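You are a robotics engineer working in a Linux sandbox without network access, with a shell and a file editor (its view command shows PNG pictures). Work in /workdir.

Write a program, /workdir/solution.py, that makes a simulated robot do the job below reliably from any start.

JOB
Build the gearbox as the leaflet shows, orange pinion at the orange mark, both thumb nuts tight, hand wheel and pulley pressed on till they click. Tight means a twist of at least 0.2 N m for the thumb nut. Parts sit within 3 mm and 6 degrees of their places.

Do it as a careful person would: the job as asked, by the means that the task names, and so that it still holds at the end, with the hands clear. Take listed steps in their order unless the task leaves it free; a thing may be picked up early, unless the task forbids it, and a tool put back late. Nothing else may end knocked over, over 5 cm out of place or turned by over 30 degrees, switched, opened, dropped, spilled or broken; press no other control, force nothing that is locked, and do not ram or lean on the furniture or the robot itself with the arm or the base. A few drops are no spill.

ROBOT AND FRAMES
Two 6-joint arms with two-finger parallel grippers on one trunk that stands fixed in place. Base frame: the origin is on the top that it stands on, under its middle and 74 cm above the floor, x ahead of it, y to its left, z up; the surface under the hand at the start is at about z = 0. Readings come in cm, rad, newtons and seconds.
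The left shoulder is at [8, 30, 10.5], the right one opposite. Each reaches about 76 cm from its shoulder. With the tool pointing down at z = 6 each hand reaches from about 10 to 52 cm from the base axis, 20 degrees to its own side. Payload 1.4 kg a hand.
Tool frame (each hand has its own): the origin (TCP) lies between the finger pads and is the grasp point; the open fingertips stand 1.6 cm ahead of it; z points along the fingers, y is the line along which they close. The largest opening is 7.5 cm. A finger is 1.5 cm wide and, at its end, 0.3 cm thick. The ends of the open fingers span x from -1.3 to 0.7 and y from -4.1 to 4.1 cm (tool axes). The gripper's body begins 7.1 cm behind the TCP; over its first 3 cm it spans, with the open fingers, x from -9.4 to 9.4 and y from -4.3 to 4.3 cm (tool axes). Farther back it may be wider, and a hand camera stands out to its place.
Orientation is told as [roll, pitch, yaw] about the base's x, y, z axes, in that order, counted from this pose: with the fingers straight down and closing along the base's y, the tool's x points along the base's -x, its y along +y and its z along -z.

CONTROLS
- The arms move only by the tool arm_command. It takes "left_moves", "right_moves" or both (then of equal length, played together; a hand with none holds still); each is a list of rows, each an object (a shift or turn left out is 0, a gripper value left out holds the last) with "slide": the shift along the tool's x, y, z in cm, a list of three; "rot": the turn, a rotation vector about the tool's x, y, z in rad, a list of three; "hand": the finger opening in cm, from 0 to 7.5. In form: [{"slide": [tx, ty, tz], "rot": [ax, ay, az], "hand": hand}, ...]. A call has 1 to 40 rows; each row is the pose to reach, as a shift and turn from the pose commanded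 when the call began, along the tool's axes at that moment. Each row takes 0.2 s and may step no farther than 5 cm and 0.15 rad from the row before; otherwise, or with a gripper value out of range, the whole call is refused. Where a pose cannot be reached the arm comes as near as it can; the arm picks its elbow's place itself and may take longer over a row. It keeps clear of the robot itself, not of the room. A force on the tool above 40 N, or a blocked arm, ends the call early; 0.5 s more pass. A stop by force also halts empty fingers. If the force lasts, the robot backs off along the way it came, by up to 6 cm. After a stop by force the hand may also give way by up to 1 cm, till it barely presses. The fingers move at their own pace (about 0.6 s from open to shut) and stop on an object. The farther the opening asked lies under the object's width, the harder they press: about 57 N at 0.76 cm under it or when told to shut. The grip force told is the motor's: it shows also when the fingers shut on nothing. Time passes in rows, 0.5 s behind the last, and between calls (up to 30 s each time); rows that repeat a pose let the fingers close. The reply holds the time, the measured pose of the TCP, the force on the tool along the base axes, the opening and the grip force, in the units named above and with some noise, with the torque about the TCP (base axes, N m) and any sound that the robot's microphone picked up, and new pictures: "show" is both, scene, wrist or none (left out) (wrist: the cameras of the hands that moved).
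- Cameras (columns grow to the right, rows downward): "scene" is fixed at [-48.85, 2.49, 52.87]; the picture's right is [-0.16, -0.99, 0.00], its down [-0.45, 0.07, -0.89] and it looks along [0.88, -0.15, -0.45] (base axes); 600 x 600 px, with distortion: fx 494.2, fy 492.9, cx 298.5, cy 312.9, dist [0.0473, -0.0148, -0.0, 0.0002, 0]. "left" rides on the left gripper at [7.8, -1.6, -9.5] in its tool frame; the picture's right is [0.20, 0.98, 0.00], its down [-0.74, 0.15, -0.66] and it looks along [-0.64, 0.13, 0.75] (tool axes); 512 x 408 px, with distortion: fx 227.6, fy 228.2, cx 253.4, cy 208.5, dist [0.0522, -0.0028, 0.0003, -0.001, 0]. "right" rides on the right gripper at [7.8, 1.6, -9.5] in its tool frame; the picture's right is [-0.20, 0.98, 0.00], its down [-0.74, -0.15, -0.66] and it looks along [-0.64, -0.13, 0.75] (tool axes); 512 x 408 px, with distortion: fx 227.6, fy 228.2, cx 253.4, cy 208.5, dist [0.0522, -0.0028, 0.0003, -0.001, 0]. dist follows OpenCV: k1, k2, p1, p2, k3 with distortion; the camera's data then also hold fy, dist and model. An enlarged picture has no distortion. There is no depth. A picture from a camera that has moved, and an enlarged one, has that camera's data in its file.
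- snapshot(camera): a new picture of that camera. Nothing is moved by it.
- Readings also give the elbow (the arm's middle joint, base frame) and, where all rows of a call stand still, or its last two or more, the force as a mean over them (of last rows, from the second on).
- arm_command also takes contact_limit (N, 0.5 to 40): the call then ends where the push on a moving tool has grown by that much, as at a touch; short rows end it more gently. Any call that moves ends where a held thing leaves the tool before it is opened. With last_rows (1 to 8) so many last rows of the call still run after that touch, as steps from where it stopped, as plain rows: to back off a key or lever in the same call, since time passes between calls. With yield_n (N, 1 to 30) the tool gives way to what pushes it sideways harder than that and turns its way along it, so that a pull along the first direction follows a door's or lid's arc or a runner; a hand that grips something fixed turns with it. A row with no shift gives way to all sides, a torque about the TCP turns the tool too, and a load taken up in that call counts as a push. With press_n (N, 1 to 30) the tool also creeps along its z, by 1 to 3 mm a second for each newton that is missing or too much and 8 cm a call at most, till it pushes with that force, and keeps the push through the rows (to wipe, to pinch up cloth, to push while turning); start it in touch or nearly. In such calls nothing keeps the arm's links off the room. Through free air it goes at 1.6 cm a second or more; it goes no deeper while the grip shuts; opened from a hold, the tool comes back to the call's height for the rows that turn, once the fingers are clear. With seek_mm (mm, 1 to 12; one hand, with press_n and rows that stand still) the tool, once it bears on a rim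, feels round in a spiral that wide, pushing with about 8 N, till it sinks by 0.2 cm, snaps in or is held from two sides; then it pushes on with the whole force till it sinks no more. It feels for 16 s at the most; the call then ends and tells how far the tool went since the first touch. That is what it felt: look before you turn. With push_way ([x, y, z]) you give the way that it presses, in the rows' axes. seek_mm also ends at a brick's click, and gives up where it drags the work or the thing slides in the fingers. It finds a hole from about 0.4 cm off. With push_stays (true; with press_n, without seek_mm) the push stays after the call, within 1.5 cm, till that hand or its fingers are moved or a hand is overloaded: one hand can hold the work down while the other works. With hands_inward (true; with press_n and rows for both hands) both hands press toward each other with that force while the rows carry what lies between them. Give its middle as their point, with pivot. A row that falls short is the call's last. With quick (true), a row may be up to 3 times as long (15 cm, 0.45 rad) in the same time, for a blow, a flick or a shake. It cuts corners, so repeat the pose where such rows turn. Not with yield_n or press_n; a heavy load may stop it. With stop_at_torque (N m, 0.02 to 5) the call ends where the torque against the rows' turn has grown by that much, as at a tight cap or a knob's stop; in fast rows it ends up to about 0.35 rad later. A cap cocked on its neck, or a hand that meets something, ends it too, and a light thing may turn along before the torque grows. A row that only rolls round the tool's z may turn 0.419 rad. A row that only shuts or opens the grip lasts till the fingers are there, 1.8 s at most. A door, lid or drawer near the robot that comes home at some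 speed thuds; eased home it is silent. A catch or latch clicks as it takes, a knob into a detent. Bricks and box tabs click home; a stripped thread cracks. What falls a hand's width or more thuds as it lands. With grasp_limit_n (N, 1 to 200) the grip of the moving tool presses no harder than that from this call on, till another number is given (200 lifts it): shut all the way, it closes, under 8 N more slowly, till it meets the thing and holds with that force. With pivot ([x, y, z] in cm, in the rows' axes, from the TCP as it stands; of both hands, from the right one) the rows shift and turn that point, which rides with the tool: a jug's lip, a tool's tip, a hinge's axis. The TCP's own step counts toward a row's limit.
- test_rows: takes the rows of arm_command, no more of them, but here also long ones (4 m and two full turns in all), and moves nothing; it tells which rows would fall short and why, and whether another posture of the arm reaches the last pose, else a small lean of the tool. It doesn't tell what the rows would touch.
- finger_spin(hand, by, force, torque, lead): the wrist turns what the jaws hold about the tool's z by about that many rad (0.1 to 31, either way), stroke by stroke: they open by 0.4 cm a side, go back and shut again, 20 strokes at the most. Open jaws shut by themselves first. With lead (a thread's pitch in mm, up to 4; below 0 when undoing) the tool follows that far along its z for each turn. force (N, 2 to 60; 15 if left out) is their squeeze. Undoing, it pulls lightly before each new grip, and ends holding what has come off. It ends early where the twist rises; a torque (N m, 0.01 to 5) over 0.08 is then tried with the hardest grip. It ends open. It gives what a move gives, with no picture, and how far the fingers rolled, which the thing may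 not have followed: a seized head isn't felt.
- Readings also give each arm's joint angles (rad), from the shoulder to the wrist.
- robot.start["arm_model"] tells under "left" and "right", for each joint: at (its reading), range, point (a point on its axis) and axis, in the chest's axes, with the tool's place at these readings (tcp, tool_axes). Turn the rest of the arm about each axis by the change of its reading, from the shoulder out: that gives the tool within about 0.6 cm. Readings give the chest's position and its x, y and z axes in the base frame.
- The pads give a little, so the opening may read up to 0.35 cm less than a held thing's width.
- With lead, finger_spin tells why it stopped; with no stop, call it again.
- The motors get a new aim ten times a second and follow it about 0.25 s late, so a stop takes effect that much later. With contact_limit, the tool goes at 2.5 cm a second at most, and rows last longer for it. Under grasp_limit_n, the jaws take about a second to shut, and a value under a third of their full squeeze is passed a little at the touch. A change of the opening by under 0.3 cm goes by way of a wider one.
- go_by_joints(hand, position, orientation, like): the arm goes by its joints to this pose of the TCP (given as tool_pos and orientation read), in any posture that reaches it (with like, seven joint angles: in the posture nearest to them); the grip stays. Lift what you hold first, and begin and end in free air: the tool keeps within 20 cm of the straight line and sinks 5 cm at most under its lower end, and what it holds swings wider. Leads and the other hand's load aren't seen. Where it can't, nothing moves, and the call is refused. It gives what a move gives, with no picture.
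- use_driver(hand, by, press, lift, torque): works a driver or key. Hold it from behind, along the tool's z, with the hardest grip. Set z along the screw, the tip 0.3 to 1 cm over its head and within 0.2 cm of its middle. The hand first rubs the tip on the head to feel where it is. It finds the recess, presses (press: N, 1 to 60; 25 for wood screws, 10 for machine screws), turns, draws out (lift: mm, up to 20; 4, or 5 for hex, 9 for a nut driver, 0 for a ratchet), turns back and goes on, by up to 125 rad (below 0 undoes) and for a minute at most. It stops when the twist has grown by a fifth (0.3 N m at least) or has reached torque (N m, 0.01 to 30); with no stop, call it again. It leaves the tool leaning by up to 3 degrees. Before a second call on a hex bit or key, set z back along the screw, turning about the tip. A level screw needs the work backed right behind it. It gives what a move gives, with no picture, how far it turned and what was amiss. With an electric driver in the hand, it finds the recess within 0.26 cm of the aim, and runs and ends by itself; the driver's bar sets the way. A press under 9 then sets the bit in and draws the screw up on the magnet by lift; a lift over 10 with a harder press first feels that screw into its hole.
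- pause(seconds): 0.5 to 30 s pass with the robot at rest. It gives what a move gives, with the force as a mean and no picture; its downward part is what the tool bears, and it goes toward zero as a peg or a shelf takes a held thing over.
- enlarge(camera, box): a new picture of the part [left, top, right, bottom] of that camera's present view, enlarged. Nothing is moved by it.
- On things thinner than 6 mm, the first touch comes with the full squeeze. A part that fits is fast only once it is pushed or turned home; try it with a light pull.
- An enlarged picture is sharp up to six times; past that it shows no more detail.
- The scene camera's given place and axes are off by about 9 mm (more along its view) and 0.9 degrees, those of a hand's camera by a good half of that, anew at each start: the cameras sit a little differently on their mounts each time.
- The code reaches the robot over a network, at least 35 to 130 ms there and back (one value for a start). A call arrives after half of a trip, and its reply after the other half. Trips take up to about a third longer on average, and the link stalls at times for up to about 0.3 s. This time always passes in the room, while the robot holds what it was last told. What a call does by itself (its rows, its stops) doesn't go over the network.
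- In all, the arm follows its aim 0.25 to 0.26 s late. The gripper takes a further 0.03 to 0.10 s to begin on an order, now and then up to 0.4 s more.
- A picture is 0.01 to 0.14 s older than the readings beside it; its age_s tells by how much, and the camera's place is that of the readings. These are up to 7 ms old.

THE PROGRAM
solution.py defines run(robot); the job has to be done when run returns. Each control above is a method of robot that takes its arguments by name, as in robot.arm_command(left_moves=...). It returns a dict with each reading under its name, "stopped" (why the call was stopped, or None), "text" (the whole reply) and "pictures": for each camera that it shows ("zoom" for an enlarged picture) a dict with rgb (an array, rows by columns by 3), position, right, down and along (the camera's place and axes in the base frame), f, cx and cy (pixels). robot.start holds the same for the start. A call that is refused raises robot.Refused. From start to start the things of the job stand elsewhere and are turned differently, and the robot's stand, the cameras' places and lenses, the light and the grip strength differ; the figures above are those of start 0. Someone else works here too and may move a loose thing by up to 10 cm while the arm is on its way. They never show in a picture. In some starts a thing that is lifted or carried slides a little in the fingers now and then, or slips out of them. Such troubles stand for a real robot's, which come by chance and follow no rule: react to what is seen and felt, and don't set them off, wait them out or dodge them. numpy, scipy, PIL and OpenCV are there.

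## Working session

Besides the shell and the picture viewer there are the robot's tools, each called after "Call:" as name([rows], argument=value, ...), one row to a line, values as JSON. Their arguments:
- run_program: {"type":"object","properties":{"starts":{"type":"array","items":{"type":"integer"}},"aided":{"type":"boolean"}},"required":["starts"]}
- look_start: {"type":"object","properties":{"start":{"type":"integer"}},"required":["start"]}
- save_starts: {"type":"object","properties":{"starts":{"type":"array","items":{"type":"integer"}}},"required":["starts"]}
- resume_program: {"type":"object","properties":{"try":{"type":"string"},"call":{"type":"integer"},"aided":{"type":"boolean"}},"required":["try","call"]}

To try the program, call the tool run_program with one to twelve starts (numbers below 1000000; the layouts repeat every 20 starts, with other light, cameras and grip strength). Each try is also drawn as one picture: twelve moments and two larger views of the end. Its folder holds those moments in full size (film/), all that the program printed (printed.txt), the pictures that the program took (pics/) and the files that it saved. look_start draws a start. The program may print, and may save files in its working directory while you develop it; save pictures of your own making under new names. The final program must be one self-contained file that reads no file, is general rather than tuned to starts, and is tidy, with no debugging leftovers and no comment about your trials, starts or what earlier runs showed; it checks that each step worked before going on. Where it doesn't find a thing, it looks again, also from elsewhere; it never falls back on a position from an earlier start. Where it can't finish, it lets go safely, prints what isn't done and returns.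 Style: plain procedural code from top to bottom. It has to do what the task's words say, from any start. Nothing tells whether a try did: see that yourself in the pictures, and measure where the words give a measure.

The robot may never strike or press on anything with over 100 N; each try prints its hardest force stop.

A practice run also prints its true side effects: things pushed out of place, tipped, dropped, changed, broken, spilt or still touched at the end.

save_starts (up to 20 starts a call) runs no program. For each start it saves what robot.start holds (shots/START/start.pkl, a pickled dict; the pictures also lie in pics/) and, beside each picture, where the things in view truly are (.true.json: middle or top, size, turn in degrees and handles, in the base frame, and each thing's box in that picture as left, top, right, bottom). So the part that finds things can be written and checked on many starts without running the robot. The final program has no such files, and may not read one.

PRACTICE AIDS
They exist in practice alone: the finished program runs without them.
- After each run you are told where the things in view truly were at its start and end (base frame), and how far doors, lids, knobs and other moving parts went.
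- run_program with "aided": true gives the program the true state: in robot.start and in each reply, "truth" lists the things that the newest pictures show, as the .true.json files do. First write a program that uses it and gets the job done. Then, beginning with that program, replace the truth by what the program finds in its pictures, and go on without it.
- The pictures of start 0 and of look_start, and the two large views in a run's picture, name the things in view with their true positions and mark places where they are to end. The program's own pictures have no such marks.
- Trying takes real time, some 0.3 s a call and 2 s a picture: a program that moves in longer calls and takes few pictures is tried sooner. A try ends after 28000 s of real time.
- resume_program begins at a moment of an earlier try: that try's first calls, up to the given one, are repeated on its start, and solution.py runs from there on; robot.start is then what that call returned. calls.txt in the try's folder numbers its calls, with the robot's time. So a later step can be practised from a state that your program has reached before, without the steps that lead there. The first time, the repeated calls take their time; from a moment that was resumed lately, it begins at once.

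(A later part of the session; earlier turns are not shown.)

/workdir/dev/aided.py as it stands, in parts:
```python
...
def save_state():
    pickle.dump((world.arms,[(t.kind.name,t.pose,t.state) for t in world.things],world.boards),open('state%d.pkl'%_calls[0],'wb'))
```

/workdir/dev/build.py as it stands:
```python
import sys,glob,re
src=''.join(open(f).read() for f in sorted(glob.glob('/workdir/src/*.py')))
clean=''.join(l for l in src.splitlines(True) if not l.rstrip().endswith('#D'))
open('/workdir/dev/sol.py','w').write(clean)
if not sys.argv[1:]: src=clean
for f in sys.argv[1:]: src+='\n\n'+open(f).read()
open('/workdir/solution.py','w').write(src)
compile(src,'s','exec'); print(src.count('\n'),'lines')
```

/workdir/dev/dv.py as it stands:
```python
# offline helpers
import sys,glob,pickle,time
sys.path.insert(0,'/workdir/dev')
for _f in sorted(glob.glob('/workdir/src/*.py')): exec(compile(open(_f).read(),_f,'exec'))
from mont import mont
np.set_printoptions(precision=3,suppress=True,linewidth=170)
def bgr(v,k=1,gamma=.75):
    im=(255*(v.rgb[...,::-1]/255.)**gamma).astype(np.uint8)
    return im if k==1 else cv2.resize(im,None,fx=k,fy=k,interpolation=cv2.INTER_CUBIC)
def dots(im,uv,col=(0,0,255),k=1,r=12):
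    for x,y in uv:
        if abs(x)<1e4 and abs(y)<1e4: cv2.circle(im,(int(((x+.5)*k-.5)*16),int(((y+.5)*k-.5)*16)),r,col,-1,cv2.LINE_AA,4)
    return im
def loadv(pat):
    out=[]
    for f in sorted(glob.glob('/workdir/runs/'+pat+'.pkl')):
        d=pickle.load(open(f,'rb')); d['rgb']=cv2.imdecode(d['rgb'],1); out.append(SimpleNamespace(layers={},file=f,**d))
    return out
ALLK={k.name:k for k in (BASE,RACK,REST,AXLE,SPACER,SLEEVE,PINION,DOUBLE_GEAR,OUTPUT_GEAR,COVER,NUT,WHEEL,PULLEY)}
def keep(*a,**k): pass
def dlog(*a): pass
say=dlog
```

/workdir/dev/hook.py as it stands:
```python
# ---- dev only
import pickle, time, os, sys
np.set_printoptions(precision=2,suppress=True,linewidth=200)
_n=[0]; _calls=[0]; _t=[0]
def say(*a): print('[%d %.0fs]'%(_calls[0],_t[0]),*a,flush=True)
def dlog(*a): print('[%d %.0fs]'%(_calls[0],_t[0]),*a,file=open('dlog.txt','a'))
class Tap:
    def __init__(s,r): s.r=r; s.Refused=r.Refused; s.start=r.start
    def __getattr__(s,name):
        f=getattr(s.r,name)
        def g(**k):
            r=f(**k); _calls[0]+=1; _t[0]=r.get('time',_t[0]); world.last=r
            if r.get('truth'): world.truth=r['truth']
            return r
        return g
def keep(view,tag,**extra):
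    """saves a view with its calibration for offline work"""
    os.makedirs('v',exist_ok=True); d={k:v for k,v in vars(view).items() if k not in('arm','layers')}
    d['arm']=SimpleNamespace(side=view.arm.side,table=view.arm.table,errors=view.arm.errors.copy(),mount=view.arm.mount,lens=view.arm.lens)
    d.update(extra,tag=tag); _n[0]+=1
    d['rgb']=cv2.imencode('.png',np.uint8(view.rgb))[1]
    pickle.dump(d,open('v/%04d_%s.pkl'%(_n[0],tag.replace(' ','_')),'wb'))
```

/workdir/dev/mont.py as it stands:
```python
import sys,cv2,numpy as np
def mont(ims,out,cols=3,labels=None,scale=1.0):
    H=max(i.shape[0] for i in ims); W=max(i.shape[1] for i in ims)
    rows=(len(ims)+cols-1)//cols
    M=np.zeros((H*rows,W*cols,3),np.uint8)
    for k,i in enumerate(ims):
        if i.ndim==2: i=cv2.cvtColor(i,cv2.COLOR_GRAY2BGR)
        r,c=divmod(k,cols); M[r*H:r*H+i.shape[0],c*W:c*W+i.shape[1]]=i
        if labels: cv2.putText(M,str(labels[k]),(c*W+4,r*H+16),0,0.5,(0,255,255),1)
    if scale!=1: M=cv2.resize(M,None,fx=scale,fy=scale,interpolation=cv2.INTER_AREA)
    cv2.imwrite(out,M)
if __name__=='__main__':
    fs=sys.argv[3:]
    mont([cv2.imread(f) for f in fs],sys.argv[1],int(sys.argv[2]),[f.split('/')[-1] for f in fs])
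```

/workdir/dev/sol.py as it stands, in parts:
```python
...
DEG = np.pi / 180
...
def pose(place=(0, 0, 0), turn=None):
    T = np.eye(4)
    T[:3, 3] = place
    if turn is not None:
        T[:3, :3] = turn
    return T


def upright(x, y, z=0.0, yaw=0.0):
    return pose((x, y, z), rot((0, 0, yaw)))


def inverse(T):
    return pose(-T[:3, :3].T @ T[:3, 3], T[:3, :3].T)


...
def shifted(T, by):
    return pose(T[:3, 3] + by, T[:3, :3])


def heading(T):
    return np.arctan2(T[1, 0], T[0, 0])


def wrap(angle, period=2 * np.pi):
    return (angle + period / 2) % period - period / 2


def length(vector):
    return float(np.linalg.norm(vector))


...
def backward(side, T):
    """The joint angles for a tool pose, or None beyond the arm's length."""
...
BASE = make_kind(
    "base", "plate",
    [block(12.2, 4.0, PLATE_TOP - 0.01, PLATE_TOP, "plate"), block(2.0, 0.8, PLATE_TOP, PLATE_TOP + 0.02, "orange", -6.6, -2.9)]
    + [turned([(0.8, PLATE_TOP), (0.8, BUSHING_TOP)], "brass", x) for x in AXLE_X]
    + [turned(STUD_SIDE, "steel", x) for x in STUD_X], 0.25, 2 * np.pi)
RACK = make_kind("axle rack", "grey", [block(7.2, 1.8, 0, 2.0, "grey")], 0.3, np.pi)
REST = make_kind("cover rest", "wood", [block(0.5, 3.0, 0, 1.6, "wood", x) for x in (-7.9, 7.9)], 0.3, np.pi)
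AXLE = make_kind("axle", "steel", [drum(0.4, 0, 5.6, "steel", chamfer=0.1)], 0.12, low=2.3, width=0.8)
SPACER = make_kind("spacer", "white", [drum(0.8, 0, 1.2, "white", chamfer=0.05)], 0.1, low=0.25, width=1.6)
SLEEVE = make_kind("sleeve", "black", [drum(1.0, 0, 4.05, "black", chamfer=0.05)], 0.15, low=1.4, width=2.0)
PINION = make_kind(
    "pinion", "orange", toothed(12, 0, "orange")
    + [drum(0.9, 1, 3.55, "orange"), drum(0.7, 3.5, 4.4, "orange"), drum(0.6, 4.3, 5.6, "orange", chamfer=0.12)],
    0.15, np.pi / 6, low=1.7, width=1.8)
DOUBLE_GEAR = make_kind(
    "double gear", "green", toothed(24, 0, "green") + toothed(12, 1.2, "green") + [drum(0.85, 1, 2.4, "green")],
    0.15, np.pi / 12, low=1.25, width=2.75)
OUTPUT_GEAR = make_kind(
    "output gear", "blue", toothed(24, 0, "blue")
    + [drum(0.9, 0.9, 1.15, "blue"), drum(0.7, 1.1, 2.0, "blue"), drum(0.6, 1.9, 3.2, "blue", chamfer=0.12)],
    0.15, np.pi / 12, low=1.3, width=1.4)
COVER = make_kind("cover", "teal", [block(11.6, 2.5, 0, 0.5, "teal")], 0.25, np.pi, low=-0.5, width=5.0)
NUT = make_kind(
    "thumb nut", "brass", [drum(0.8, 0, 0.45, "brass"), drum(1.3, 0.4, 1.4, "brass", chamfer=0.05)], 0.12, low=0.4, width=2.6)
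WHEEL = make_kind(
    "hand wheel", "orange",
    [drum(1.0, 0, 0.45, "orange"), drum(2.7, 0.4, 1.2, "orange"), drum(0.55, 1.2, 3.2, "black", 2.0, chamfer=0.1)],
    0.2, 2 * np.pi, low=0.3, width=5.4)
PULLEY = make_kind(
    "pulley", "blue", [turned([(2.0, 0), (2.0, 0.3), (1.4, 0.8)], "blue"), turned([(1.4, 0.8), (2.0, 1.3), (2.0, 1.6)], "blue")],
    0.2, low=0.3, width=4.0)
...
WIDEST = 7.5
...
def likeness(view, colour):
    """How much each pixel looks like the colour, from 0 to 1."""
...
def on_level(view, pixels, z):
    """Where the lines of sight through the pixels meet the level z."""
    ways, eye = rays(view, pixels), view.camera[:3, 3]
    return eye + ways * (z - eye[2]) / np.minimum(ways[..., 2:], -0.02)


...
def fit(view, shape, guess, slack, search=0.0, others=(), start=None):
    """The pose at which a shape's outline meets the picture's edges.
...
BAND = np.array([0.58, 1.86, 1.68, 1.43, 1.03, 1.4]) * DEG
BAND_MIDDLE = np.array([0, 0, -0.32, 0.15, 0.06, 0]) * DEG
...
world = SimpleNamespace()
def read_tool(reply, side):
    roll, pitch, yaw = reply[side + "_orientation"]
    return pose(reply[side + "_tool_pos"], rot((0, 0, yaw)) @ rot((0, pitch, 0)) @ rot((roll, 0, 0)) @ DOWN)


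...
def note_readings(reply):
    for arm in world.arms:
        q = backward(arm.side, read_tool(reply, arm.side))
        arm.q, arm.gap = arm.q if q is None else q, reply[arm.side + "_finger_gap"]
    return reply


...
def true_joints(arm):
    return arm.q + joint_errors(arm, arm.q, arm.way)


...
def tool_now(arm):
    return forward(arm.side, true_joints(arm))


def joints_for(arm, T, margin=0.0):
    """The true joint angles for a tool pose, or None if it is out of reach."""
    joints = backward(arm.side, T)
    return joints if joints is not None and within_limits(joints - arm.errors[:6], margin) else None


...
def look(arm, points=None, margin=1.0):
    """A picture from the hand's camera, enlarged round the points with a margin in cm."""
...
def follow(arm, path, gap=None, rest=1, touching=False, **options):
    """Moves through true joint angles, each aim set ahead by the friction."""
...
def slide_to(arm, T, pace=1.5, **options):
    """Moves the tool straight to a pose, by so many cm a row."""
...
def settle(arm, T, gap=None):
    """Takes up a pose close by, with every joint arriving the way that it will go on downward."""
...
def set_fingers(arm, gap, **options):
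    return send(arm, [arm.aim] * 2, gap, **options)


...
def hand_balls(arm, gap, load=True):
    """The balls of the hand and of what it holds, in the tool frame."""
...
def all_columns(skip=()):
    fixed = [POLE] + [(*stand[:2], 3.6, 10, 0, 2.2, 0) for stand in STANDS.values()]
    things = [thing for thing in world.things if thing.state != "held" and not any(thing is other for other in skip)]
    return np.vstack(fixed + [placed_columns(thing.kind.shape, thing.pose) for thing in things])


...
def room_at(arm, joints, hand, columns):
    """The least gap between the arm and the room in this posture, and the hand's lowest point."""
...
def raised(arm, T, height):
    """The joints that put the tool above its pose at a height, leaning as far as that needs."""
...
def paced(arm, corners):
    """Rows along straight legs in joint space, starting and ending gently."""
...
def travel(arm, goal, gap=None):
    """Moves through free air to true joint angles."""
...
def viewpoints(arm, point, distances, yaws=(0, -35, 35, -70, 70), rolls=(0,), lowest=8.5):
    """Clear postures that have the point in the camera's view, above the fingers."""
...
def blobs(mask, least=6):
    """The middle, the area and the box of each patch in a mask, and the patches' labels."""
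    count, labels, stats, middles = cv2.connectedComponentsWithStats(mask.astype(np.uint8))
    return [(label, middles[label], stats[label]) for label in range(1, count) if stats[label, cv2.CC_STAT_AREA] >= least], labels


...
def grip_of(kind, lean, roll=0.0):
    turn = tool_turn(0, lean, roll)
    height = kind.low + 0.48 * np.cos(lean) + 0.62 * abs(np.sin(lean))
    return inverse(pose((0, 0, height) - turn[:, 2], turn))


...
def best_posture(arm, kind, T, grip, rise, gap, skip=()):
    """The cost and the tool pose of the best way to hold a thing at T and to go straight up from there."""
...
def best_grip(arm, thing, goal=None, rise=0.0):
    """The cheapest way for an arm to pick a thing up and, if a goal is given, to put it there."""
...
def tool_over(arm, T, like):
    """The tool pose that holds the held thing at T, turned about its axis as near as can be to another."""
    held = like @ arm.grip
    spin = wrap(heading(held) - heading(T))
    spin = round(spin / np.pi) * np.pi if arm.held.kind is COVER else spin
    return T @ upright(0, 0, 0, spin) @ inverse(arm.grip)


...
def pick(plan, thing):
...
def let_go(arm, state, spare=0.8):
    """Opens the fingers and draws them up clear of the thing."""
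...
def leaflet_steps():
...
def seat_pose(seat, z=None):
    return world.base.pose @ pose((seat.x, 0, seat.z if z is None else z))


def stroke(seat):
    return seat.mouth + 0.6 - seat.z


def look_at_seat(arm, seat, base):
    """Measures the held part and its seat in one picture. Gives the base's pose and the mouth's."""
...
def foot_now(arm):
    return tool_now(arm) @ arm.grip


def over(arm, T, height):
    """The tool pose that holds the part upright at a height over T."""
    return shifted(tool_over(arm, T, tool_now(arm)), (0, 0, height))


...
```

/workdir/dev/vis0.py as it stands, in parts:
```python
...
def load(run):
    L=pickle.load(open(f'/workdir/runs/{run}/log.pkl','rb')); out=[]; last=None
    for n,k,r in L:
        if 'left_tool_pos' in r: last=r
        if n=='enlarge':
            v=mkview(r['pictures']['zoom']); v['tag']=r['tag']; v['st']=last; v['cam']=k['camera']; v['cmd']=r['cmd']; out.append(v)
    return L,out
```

View /workdir/pics/a.png

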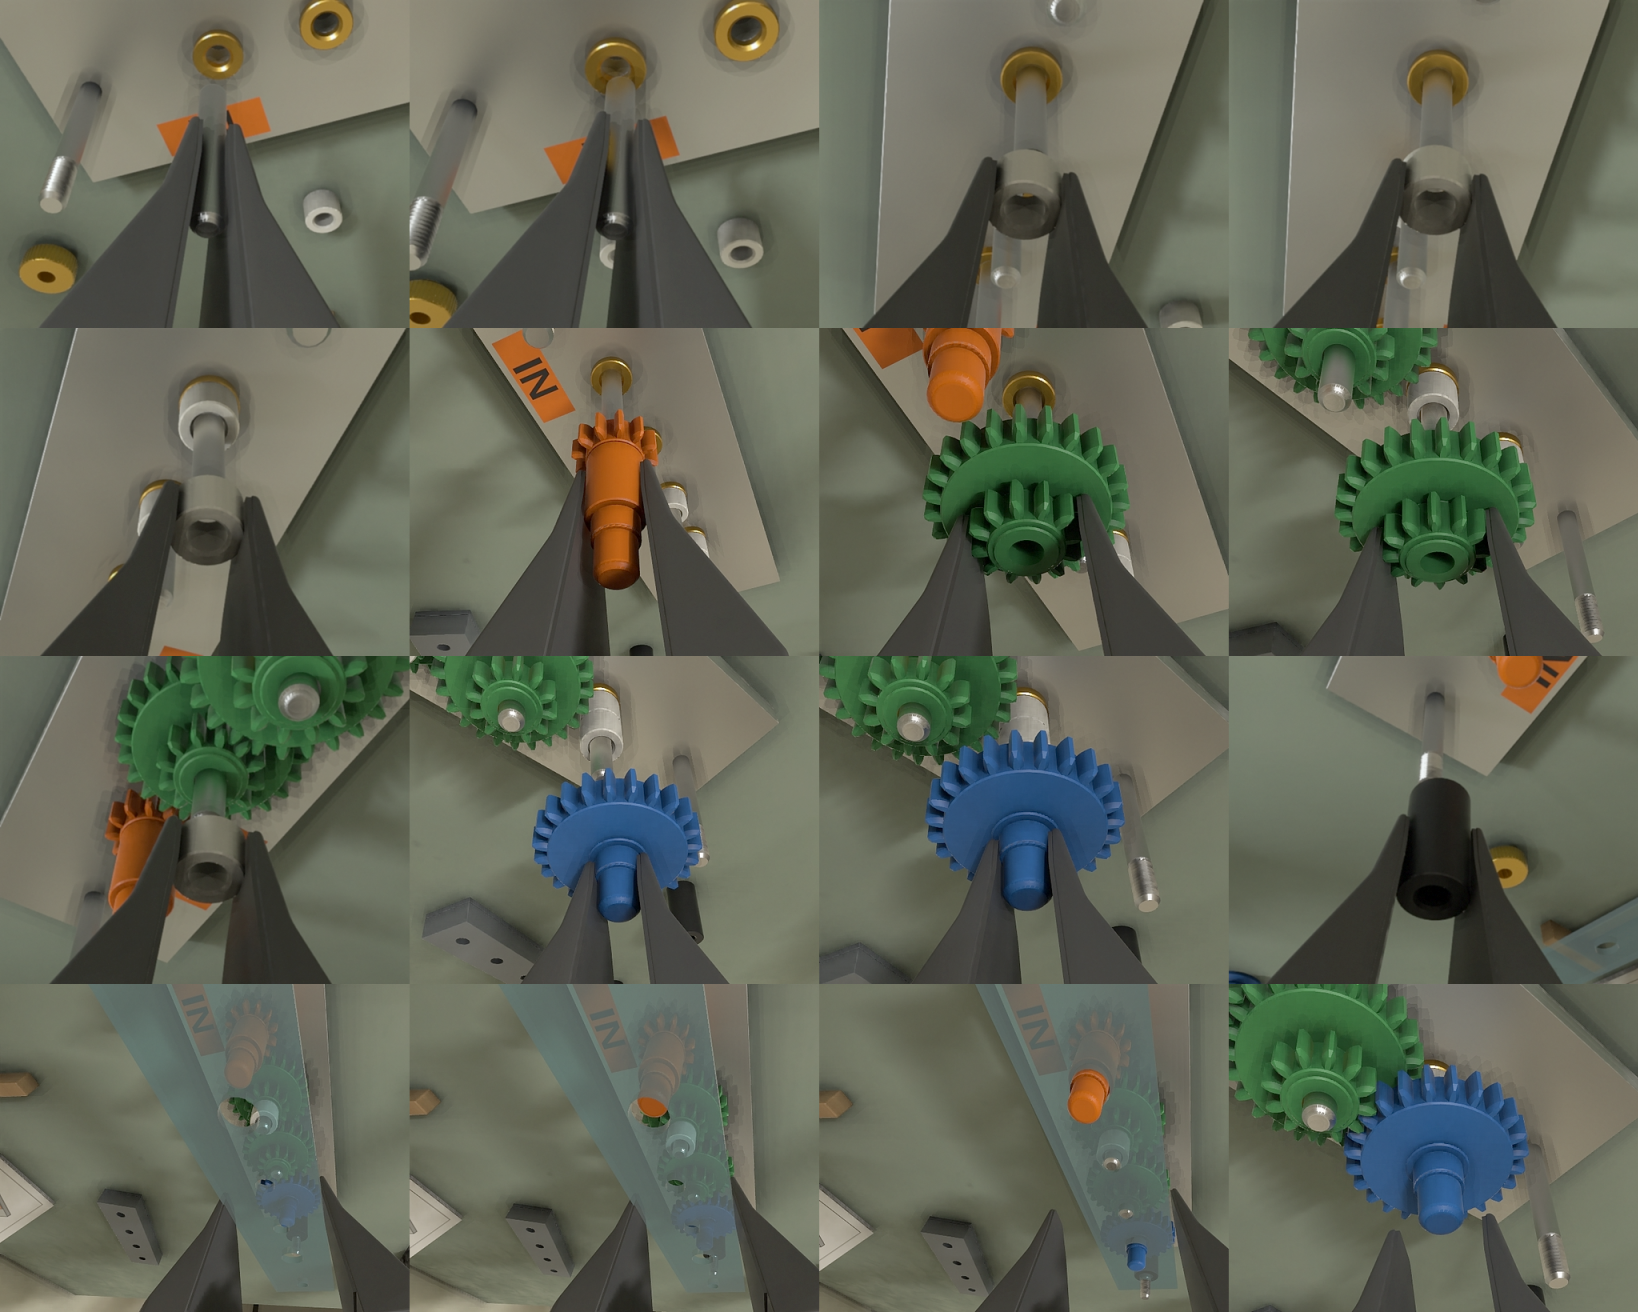

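View /workdir/pics/b.png

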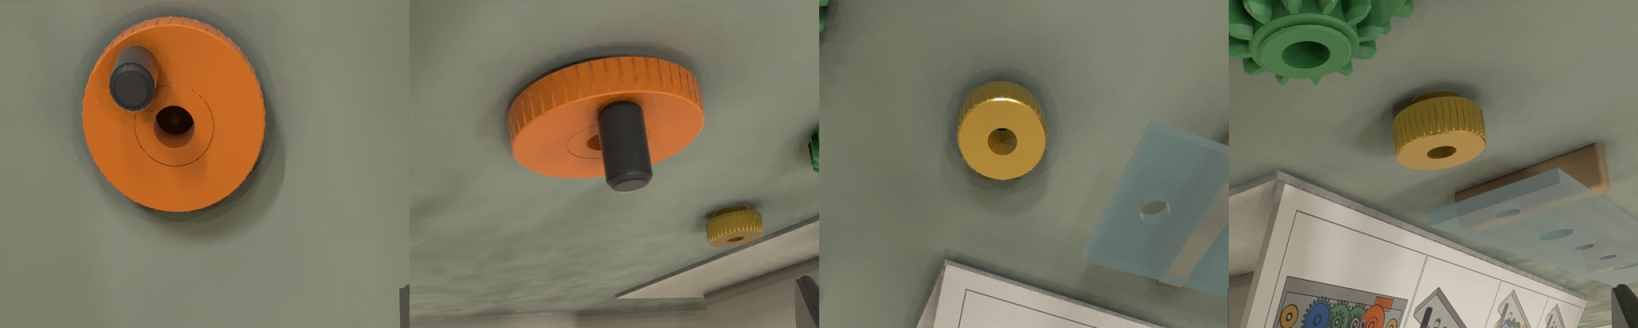

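```bash
cd /workdir; cat > dev/x3.py <<'E'
def loadv(pat):
    import glob
    return [SimpleNamespace(**pickle.load(open(f,'rb'))) for f in sorted(glob.glob('/workdir/runs/'+pat+'.pkl'))]
def run(robot):
    world.robot=Tap(robot); V=loadv('011_start8/v/*'); world.arms=[]; world.seats=leaflet_steps()
    for side in('left','right'):
        v=[v for v in V if v.arm.side==side][-1]; q=backward(side,read_tool(robot.start,side))
        world.arms.append(SimpleNamespace(side=side,q=q,aim=q+BAND_MIDDLE+v.way*BAND/2,home=q.copy(),way=v.way,errors=v.arm.errors,gap=robot.start[side+'_finger_gap'],mount=v.arm.mount,table=v.arm.table,lens=v.arm.lens,held=None,grip=None))
    base=[v for v in V if v.tag.startswith('seat axle 1')][0].base; world.base=SimpleNamespace(kind=BASE,pose=base,state='fixed'); world.things=[world.base]
    for s in world.seats[:15]: s.thing=SimpleNamespace(kind=s.kind,pose=seat_pose(s),state='built'); world.things.append(s.thing)
    for k,x,y in((NUT,38.2,-7.4),(NUT,46.9,-25.6),(WHEEL,37.2,-41.4),(PULLEY,33,-32.3)): world.things.append(SimpleNamespace(kind=k,pose=upright(x,y),state='loose'))
    world.things.append(SimpleNamespace(kind=REST,pose=upright(47.8,-2,0,-89*DEG),state='fixed'))
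    world.boards=[SimpleNamespace(pose=upright(52,-2,0,-89*DEG),half=22,lean=22*DEG,height=30)]
    arm=world.arms[1]
    t=world.things[-2]; p=t.pose[:3,3]; js=list(viewpoints(arm,p,(17,21),lowest=6.5))
    travel(arm,js[0],WIDEST); v=look(arm,[p],6); b,_=blobs(likeness(v,'blue')>.5,50); m=max(b,key=lambda b:b[2][4]); t.pose=upright(*on_level(v,m[1],1.0)[:2]); say(t.pose[:3,3]); p=t.pose[:3,3]
    for j in (js[0],max(js,key=lambda j:abs(j-js[0]).sum()),js[len(js)//2]):
        travel(arm,j); keep(look(arm,[p],3),'pulley',guess=t.pose)
    say(world.truth if hasattr(world,'truth') else '')
    for seat in world.seats[15:17]:
        dlog('==',seat.label)
        plans=[(best_grip(arm,t,seat_pose(seat),stroke(seat)),t) for t in world.things if t.kind is seat.kind and t.state=='loose' for arm in world.arms]
        plan,thing=min(plans,key=lambda p:p[0].cost); arm=plan.arm; lean=np.arccos(-plan.grip[2,2])/DEG
        say('plan',arm.side,plan.cost,lean)
        if lean>7: break
        pick(plan,thing); save_state()
        cost,tool=best_posture(arm,NUT,seat_pose(seat),arm.grip,stroke(seat),3.3)
        travel(arm,raised(arm,tool,tool[2,3]+stroke(seat)+2.2)); base,mouth=look_at_seat(arm,seat,world.base.pose)
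        follow(arm,paced(arm,[true_joints(arm),joints_for(arm,shifted(tool_over(arm,mouth,tool),(0,0,.7)),-.03)]))
        settle(arm,over(arm,mouth,.5)); base,mouth=look_at_seat(arm,seat,base); settle(arm,over(arm,mouth,.5))
        for d in(0,-.3,-.6,-.9):
            r=slide_to(arm,over(arm,mouth,d),.16,touching=True); dlog('down',d,(foot_now(arm)-mouth)[:3,3]*10,r[arm.side+'_wrist_force'])
        look_at_seat(arm,seat,base)
        for k in range(4):
            r=note_readings(world.robot.finger_spin(hand=arm.side,by=25,force=20,torque=0.3,lead=1.25)); say(r['stopped'],r['text'][:500]); dlog(r['text']); dlog([k for k in r])
            dlog('spin',(foot_now(arm)-mouth)[:3,3]*10,arm.q/DEG); keep(look(arm,[mouth[:3,3]],2.5),'spun')
            if r['stopped'] or 'twist' in r['text']: break
        arm.way=np.zeros(6); let_go(arm,'built'); thing.pose=seat_pose(seat); keep(look(arm,[mouth[:3,3]],2.5),'done'); save_state()
E
python3 dev/build.py dev/hook.py dev/aided.py dev/x3.py; tail -3 runs/011_start8/calls.txt
```

```text
1335 lines
373 607.7 s arm_command
374 609.2 s arm_command
375 609.3 s enlarge
```

Call:
resume_program(try="011_start8", call=375, aided=true)

```text
start 8: the program crashed; ended at 775 s after 33 calls; force stops 0; side effects: gb base is still touched; gb cover is still touched; picture: runs/012_start8/film.png
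truly, at the start (base frame, cm): gearbox base middle [26.0, 7.7, 3.7], turned 100.0 degrees; steel axle middle [46.4, 30.3, 3.2], turned -104.0 degrees; steel axle middle [45.6, 26.8, 3.2], turned -104.0 degrees; steel axle middle [44.7, 23.3, 3.2], turned -104.0 degrees; steel axle middle [43.9, 19.8, 3.2], turned -104.0 degrees; short spacer middle [14.7, -2.9, 0.6], turned 117.0 degrees; short spacer middle [35.3, 1.1, 0.6], turned 124.0 degrees; short spacer middle [47.1, 12.6, 0.6], turned -58.0 degrees; short spacer middle [35.8, 5.6, 0.6], turned -23.0 degrees; pillar sleeve middle [31.0, 27.9, 2.0], turned -34.0 degrees; pillar sleeve middle [44.6, 36.4, 2.0], turned 39.0 degrees; input pinion middle [20.5, -21.1, 2.8], turned -116.0 degrees; double gear middle [34.3, -21.8, 1.2], turned -84.0 degrees; double gear middle [46.5, -33.4, 1.2], turned -67.0 degrees; output gear middle [27.2, -17.7, 1.6], turned -93.0 degrees; acrylic cover middle [47.2, -2.2, 1.9], turned -89.0 degrees
truly, at the end (base frame, cm): gearbox base middle [26.1, 7.6, 3.7], turned 100.0 degrees; steel axle middle [27.1, 2.3, 3.2], turned -136.0 degrees; steel axle middle [26.4, 5.9, 3.2], turned 150.0 degrees; steel axle middle [25.1, 13.0, 3.2], turned -91.0 degrees; steel axle middle [25.8, 9.4, 3.2], turned -61.0 degrees; short spacer middle [26.4, 5.9, 4.8], turned -20.0 degrees; pillar sleeve middle [24.2, 17.7, 3.4], turned 51.0 degrees; pillar sleeve middle [27.9, -2.4, 3.4], turned -28.0 degrees; input pinion middle [27.1, 2.3, 4.6], turned -52.0 degrees; double gear middle [25.8, 9.5, 4.2], turned -30.0 degrees; double gear middle [26.4, 5.8, 3.0], turned 28.0 degrees; output gear middle [25.2, 13.0, 5.8], turned -58.0 degrees; acrylic cover middle [26.1, 7.7, 5.7], turned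 -79.0 degrees; thumb nut middle [27.9, -2.4, 7.4], turned -165.0 degrees; thumb nut middle [46.2, -25.8, 0.7], turned -94.0 degrees; hand wheel middle [36.4, -41.6, 1.6], turned -47.0 degrees
inion', 'centre': [27.0, 2.2, 4.6], 'size': [2.8, 2.8, 5.6], 'yaw': -52.0, 'tilt': 0, 'foot_top_z': [1.8, 7.4]}, {'name': 'double gear', 'centre': [25.8, 9.5, 4.2], 'size': [5.2, 5.2, 2.4], 'yaw': -31.0, 'tilt': 0, 'foot_top_z': [3.0, 5.4]}, {'name': 'double gear', 'centre': [26.3, 5.8, 3.0], 'size': [5.2, 5.2, 2.4], 'yaw': 27.0, 'tilt': 0, 'foot_top_z': [1.8, 4.2]}, {'name': 'output gear', 'centre': [25.1, 13.0, 5.8], 'size': [5.2, 5.2, 3.2], 'yaw': -58.0, 'tilt': 0, 'foot_top_z': [4.2, 7.4]}, {'name': 'acrylic cover', 'centre': [26.0, 7.6, 5.7], 'size': [23.2, 5.0, 0.5], 'yaw': -80.0, 'tilt': 0, 'foot_top_z': [5.5, 6.0]}]
[8 623s] plan right 1.5510453079154294 0.0
[29 719s] None time: 719.1
left_tool_pos: [23.44, 34.28, 18.56]
left_orientation: [-0.021, -0.314, 0.298]
left_wrist_force: [1.7, -0.3, -0.5]
left_mean force: [0.38, -0.39, -0.33]
left_wrist_torque: [0.04, 0.05, 0.04]
left_finger_gap: 2.75
left_grasp_force: 0.1
left_joint angles: [-0.258, -0.435, 0.0, 1.909, 1.353, 1.562, 0.038]
left_elbow: [-2.65, 27.52, 34.44]
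right_tool_pos: [27.79, -3.09, 5.05]
right_orientation: [-0.052, 0.019, -1.274]
right_wrist_force: [0.9, -0.9, 2.5]
right_mean force: [0.48, 0.03, 2.2
[31 774s] the arm has no room for the strokes time: 774.4
left_tool_pos: [23.48, 34.28, 18.59]
left_orientation: [-0.023, -0.318, 0.298]
left_wrist_force: [0.4, -0.3, -0.9]
left_wrist_torque: [0.02, 0.03, 0.01]
left_finger_gap: 2.75
left_grasp_force: 0.1
left_joint angles: [-0.258, -0.436, 0.0, 1.909, 1.351, 1.56, 0.037]
left_elbow: [-2.65, 27.52, 34.44]
right_tool_pos: [27.99, -3.23, 3.13]
right_orientation: [-0.066, 0.016, -1.284]
right_wrist_force: [1.3, 0.8, 3.4]
right_wrist_torque: [-0.07, -0.16, 0.13]
right_finger_gap: 4.65
right_gras
Traceback (most recent call last):
  File "solution.py", line 1335, in run
    arm.way=np.zeros(6); let_go(arm,'built'); thing.pose=seat_pose(seat); keep(look(arm,[mouth[:3,3]],2.5),'done'); save_state()
                         ~~~~~~^^^^^^^^^^^^^
  File "solution.py", line 1130, in let_go
    slide_to(arm, shifted(here, (0, 0, min(top, 2.0))), 0.7)
    ~~~~~~~~^^^^^^^^^^^^^^^^^^^^^^^^^^^^^^^^^^^^^^^^^^^^^^^^
  File "solution.py", line 599, in slide_to
    raise Trouble("a pose is out of reach")
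<run_path>.Trouble: a pose is out of reach
```

```bash
cd /workdir; grep -v "^left\|^chest\|elbow" runs/012_start8/dlog.txt | cut -c1-420| sed 's/  */ /g'; python3 - <<'E'
exec(open('/workdir/dev/dv.py').read())
V=loadv('012_start8/v/*'); mont([bgr(v) for v in V],'/workdir/pics/a.png',4,[v.tag for v in V],scale=.8)
E
```

```text
[8 623s] == thumb nut 1
[10 627s] stand thumb nut found 0.96/78 moved mm [ 1.76 -1.43 -1.21] z -0.12
[13 630s] stand thumb nut found 0.87/78 moved mm [-1.26 1.41 -0.01] z -0.12
[15 633s] at grip, off mm [0.05 0.09 0.18] F [-0.9, -0.7, 2.1]
[16 634s] shut: gap 2.44 grip N 54.2 off mm [-0.05 0.1 -0.5 ]
[17 636s] lifted: gap 2.44 F [0.0, 1.3, -4.1] None
[19 638s] held thumb nut found 0.91/43 moved mm [0.2 0.51 0.22] tilt [-0.79 -0.51]
[19 638s] base found 0.88/64 moved mm [ 0.91 -1.6 -0.45]
[22 642s] held thumb nut found 0.91/43 moved mm [ 0.01 -0.06 0.09] tilt [ 0.44 -0.21]
[22 642s] base found 0.94/33 moved mm [-1.81 1.99 1.08]
[24 645s] down 0 [ 0.04 1.09 -0.31] [4.9, 5.0, 1.6]
[25 646s] down -0.3 [-0.7 0.84 -3.03] [4.6, 4.7, 1.8]
[26 648s] down -0.6 [-0.08 0.12 -4.52] [2.0, 4.5, 0.7]
[27 649s] down -0.9 [-0.23 0.01 -7.23] [3.9, 5.8, 1.3]
[28 649s] held thumb nut found 0.93/43 moved mm [-0.06 -0.01 0.07] tilt [ 0.86 -0.06]
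[28 649s] base found 0.96/27 moved mm [ 0.11 0.08 -0.55]
[29 719s] time: 719.1
right_tool_pos: [27.79, -3.09, 5.05]
right_orientation: [-0.052, 0.019, -1.274]
right_wrist_force: [0.9, -0.9, 2.5]
right_mean force: [0.48, 0.03, 2.27]
right_wrist_torque: [-0.07, 0.02, 0.16]
right_finger_gap: 7.45
right_grasp_force: 0.0
right_joint angles: [0.757, 0.271, 0.0, 1.822, 1.089, 1.531, 2.03]
fingers rolled: 1.798
strokes: 5
[29 719s] spin [ -1.28 -3.45 -43.88] [ 43.35 15.47 14.35 -27.63 -2.3 116.28]
[31 774s] time: 774.4
right_tool_pos: [27.99, -3.23, 3.13]
right_orientation: [-0.066, 0.016, -1.284]
right_wrist_force: [1.3, 0.8, 3.4]
right_wrist_torque: [-0.07, -0.16, 0.13]
right_finger_gap: 4.65
right_grasp_force: 16.4
right_joint angles: [0.749, 0.305, 0.0, 1.855, 1.033, 1.527, 2.032]
fingers rolled: 0.052
strokes: 3
stopped: the arm has no room for the strokes
[31 774s] spin [ 0.57 -5. -63.23] [ 42.86 17.46 16.34 -30.82 -2.5 116.33]
```

View /workdir/pics/a.png

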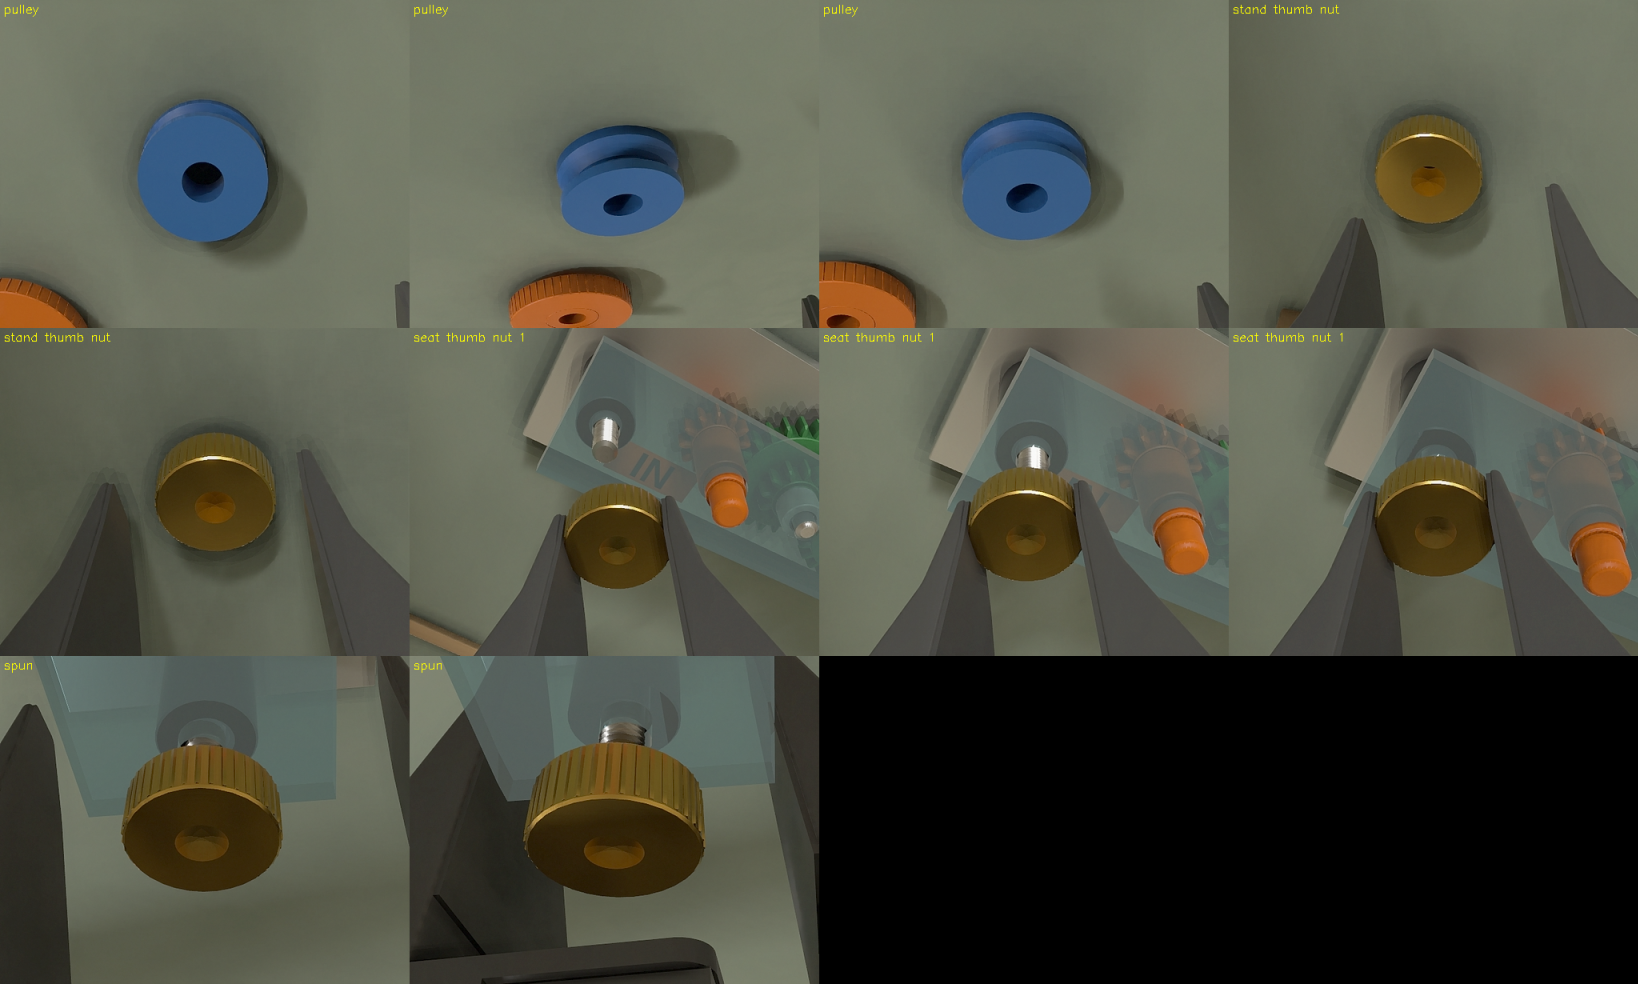

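```bash
cd /workdir; cat > dev/x3.py <<'E'
def load_state(robot,f):
    world.robot=Tap(robot); world.arms,T,world.boards=pickle.load(open('/workdir/runs/'+f,'rb')); world.seats=leaflet_steps()
    K={k.name:k for k in (BASE,RACK,REST,AXLE,SPACER,SLEEVE,PINION,DOUBLE_GEAR,OUTPUT_GEAR,COVER,NUT,WHEEL,PULLEY)}
    world.things=[SimpleNamespace(kind=K[n],pose=p,state=s) for n,p,s in T]; world.base=[t for t in world.things if t.kind is BASE][0]
    for arm in world.arms:
        if arm.held: arm.held=[t for t in world.things if t.state=='held'][0]
    for s in world.seats:
        for t in world.things:
            if t.kind is s.kind and t.state=='built' and length(t.pose[:3,3]-seat_pose(s)[:3,3])<.3: s.thing=t
    note_readings(robot.start)
def turning_spins(arm,T,grip):
    hand,columns,runs=hand_balls(arm,3.6,False),all_columns([t for t in world.things if t.kind is NUT]),[[]]
    for spin in np.arange(4*np.pi,0,-0.1):
        tool=T@upright(0,0,0,spin)@inverse(grip); j=joints_for(arm,shifted(tool,(0,0,1)),.06)
        if j is not None and j[2]>-1.0 and room_at(arm,joints_for(arm,tool,-.1),hand,columns)[0]>.25: runs[-1].append(spin)
        elif runs[-1]: runs.append([])
    best=max(runs,key=len); k=max(0,(len(best)-30)//2)
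    return best[k:k+30]
def run(robot):
    load_state(robot,'012_start8/state17.pkl'); arm=world.arms[1]; seat=world.seats[15]; thing=arm.held
    arm.aim=arm.q+BAND_MIDDLE; arm.way=np.zeros(6); set_fingers(arm,0)
    let_go(arm,'built'); save_state(); S=arm.side
    grip=grip_of(NUT,0); T=upright(*thing.pose[:3,3]); spins=turning_spins(arm,T,grip); say(len(spins),T[:3,3],seat_pose(seat)[:3,3])
    def tool(k,dz=0): return shifted(T@upright(0,0,0,spins[k])@inverse(grip),(0,0,dz))
    travel(arm,joints_for(arm,tool(0,1.5),-.03),3.6); slide_to(arm,tool(0))
    for n in range(24):
        v=look(arm,[T[:3,3]+(0,0,.5)],3); keep(v,'stroke',guess=T)
        r=fit(v,NUT.shape,T,(.004,.004,.001)+((.2,.2,.1) if n==0 else (.02,.02,.1)),.3); dlog(n,'nut',r.found,(r.pose-T)[:3,3]*10,'z',r.pose[2,3]); T[:3,3]=r.pose[:3,3]
        if length((tool_now(arm)-tool(0))[:3,3])>.1: settle(arm,tool(0))
        dlog('  at',(tool_now(arm)-tool(0))[:3,3]*10)
        r=set_fingers(arm,2.2); dlog('  shut',arm.gap,r[S+'_grasp_force'],(tool_now(arm)-tool(0))[:3,3]*10,r[S+'_wrist_force'],r[S+'_wrist_torque'])
        path=[joints_for(arm,tool(k,-.002*k),-.1) for k in range(len(spins))]
        r=follow(arm,path,touching=True,stop_at_torque=.25); turned=wrap(heading(tool(0))-heading(tool_now(arm))-1.5)+1.5
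        dlog('  turned %.2f'%turned,r['stopped'],(tool_now(arm)-tool(-1))[:3,3]*10,r[S+'_wrist_force'],r[S+'_wrist_torque'],r.get('sound'))
        T[2,3]-=.02*turned
        if r['stopped']:
            say(n,r['stopped'],r['text'][-300:]); save_state(); break
        set_fingers(arm,3.6); follow(arm,[joints_for(arm,tool(k),-.1) for k in range(len(spins)-1,-1,-1)])
    keep(look(arm,[T[:3,3]],3),'end')
E
python3 dev/build.py dev/hook.py dev/aided.py dev/x3.py; ls runs/012_start8; sed -n '400,404p' runs/012_start8/calls.txt
```

```text
1336 lines
calls.txt
dlog.txt
film
film.png
pics
printed.txt
solution.py
state17.pkl
v
400 646.4 s arm_command
401 647.6 s arm_command
402 649.0 s arm_command
403 649.0 s enlarge
404 719.1 s finger_spin
```

Call:
resume_program(try="012_start8", call=403)

```text
start 8: the program ran to its end; ended at 992 s after 139 calls; force stops 0; side effects: gb nut0 is still touched; picture: runs/013_start8/film.png
truly, at the start (base frame, cm): gearbox base middle [26.0, 7.7, 3.7], turned 100.0 degrees; steel axle middle [46.4, 30.3, 3.2], turned -104.0 degrees; steel axle middle [45.6, 26.8, 3.2], turned -104.0 degrees; steel axle middle [44.7, 23.3, 3.2], turned -104.0 degrees; steel axle middle [43.9, 19.8, 3.2], turned -104.0 degrees; short spacer middle [14.7, -2.9, 0.6], turned 117.0 degrees; short spacer middle [35.3, 1.1, 0.6], turned 124.0 degrees; short spacer middle [47.1, 12.6, 0.6], turned -58.0 degrees; short spacer middle [35.8, 5.6, 0.6], turned -23.0 degrees; pillar sleeve middle [31.0, 27.9, 2.0], turned -34.0 degrees; pillar sleeve middle [44.6, 36.4, 2.0], turned 39.0 degrees; input pinion middle [20.5, -21.1, 2.8], turned -116.0 degrees; double gear middle [34.3, -21.8, 1.2], turned -84.0 degrees; double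 gear middle [46.5, -33.4, 1.2], turned -67.0 degrees; output gear middle [27.2, -17.7, 1.6], turned -93.0 degrees; acrylic cover middle [47.2, -2.2, 1.9], turned -89.0 degrees
truly, at the end (base frame, cm): gearbox base middle [26.1, 7.6, 3.7], turned 100.0 degrees; steel axle middle [26.4, 5.8, 3.2], turned 150.0 degrees; steel axle middle [25.8, 9.4, 3.2], turned -61.0 degrees; short spacer middle [26.4, 5.8, 4.8], turned -20.0 degrees; pillar sleeve middle [24.3, 17.7, 3.4], turned 51.0 degrees; pillar sleeve middle [27.9, -2.4, 3.4], turned -29.0 degrees; input pinion middle [27.1, 2.2, 4.6], turned -52.0 degrees; double gear middle [25.8, 9.4, 4.2], turned -30.0 degrees; double gear middle [26.4, 5.8, 3.0], turned 27.0 degrees; output gear middle [25.1, 13.0, 5.8], turned -58.0 degrees; acrylic cover middle [26.1, 7.6, 5.7], turned -80.0 degrees; thumb nut middle [27.9, -2.4, 6.6], turned -93.0 degrees; thumb nut middle [46.2, -25.8, 0.7], turned -94.0 degrees; hand wheel middle [36.4, -41.6, 1.6], turned -47.0 degrees; output pulley middle [32.3, -33.0, 0.7], turned 57.0 degrees; cover rest middle [47.2, -2.2, 0.8], turned -89.0 degrees
[4 654s] 30 [28.61 -2.26  6.66] [28.45 -2.13  5.95]
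[138 992s] 16 stopped in row 14 (right hand): the held thing left the tool; the commanded pose is now the measured one t_elbow: [14.95, -18.34, 33.85]
right joints allow a turn about the tool's z of: [2.443, -1.745]
chest position: [0.01, 0.01, 10.5]
chest axes: [[1.0, 0.0, 0.0], [0.0, 1.0, 0.0], [0.0, 0.0, 1.0]]
stopped in row 14 (right hand): the held thing left the tool; the commanded pose is now the measured one
```

```bash
cd /workdir; cut -c1-200 runs/013_start8/dlog.txt | sed 's/  */ /g' | awk 'NR<=16 || NR>40'; python3 - <<'E'
exec(open('/workdir/dev/dv.py').read())
V=loadv('013_start8/v/*'); V=V[:12:3]+V[-4:]; mont([bgr(v) for v in V],'/workdir/pics/a.png',4,[v.file[-16:] for v in V],scale=.8)
E
```

```text
[7 660s] 0 nut 0.7948717948717948 [-1.39 2.32 1.05] z 6.764419377775127
[8 661s] at [0.65 0.16 0.65]
[9 663s] shut 2.48 30.8 [ 0.45 -0.04 0.56] [-0.1, 0.7, 4.8] [0.03, 0.14, 0.01]
[11 672s] turned 2.89 None [-0.34 -1.02 -1.71] [4.8, 5.0, 1.7] [-0.18, 0.27, 0.07] None
[15 682s] 1 nut 0.8205128205128205 [ 0.19 0.01 -1.04] z 6.602709200781729
[16 683s] at [-0.02 -1.09 1.22]
[17 685s] shut 2.47 31.6 [ 0.47 -0.39 1.24] [0.7, -0.4, 3.1] [0.04, 0.15, 0.01]
[19 692s] turned 2.89 None [-0.84 -0.83 -1. ] [3.5, 3.3, 1.3] [0.11, 0.01, 0.09] None
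[23 701s] 2 nut 0.782051282051282 [-0.15 -0.12 -0.06] z 6.53915696363837
[24 703s] at [0.59 0.92 2.9 ]
[25 704s] shut 2.48 31.6 [0.19 0.43 2.8 ] [1.1, 1.5, 5.4] [0.01, 0.18, 0.0]
[27 713s] turned 2.89 None [ 0.02 -1. 0.21] [3.9, 3.3, 2.6] [0.05, -0.05, 0.11] None
[31 722s] 3 nut 0.7051282051282052 [ 0.26 0.07 -0.32] z 6.449806108691597
[32 724s] at [1.35 0.04 3.29]
[33 725s] shut 2.48 31.3 [ 0.95 -0.35 3.28] [1.4, 0.6, 5.3] [0.04, 0.11, 0.0]
[35 734s] turned 2.89 None [-0.75 -0.67 1.09] [3.8, 4.0, 3.7] [0.02, 0.03, 0.05] None
[87 863s] 10 nut 0.7948717948717948 [-0.2 -0.15 -0.01] z 6.097700215292496
[88 864s] at [0.52 0.73 1.17]
[89 866s] shut 2.47 26.1 [0.31 0.65 1.17] [0.0, -0.4, 1.8] [0.05, 0.08, 0.01]
[91 873s] turned 2.89 None [ 0.19 -0.89 -1.03] [4.0, 3.8, 2.4] [0.26, -0.04, 0.1] None
[95 883s] 11 nut 0.7692307692307693 [ 0.29 0.11 -0.28] z 6.012339001310156
[96 885s] at [0.62 0.44 2.52]
[97 886s] shut 2.5 31.1 [0.52 0.25 2.43] [-0.1, -1.1, 2.8] [-0.1, 0.26, 0.02]
[99 894s] turned 2.88 None [-0.3 -0.8 0.07] [3.0, 3.2, 2.4] [0.2, -0.11, 0.1] None
[103 904s] 12 nut 0.782051282051282 [-0.07 -0.12 -0.13] z 5.941852169448733
[104 905s] at [ 1.1 -0.56 2.78]
[105 907s] shut 2.46 30.3 [ 1.08 -0.45 2.79] [1.3, -1.4, 2.2] [-0.07, 0.26, 0.09]
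[107 914s] turned 2.89 None [-0.66 -0.52 0.35] [5.2, 4.4, 4.0] [-0.14, 0.14, 0.13] None
[111 923s] 13 nut 0.7692307692307693 [0.27 0.16 0.35] z 5.919134748389843
[112 925s] at [ 0.13 -0.02 1.85]
[113 926s] shut 2.46 26.0 [0.32 0.09 1.78] [0.5, -1.7, 3.6] [0.06, 0.1, 0.0]
[115 934s] turned 2.86 None [ 0.25 -1. -0.21] [4.6, 3.9, 2.3] [-0.01, -0.03, 0.29] None
[119 942s] 14 nut 0.782051282051282 [-0.08 -0.03 0.48] z 5.909578554724729
[120 944s] at [-0.13 0.23 2.8 ]
[121 945s] shut 2.51 31.4 [0.08 0.23 2.31] [1.9, 2.0, 4.9] [-0.12, 0.27, 0.01]
[123 954s] turned 2.86 None [ 2.47 -2.22 -0.33] [4.4, 4.2, 2.9] [-0.05, 0.08, 0.35] None
[127 963s] 15 nut 0.7948717948717948 [0.03 0.08 0.83] z 5.935470285821888
[128 965s] at [-0.75 1.14 1.82]
[129 966s] shut 2.51 30.9 [-0.85 0.94 1.82] [0.2, -0.7, 3.2] [-0.03, 0.17, 0.05]
[131 976s] turned 2.85 None [ 0.31 -1.36 -0.66] [3.6, 2.1, 0.6] [0.16, -0.04, 0.36] None
[135 985s] 16 nut 0.782051282051282 [-0.13 -0.06 0.58] z 5.936231426008744
[136 987s] at [0.08 0.9 1.91]
[137 988s] shut 2.49 31.5 [-0.02 0.8 1.92] [1.3, 0.9, 4.5] [-0.16, 0.3, 0.03]
[138 992s] turned 1.15 stopped in row 14 (right hand): the held thing left the tool; the commanded pose is now the measured one [ 4.9 10.67 1.29] [0.5, 0.2, 0.3] [-0.04, -0.07, -0.05] None
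```

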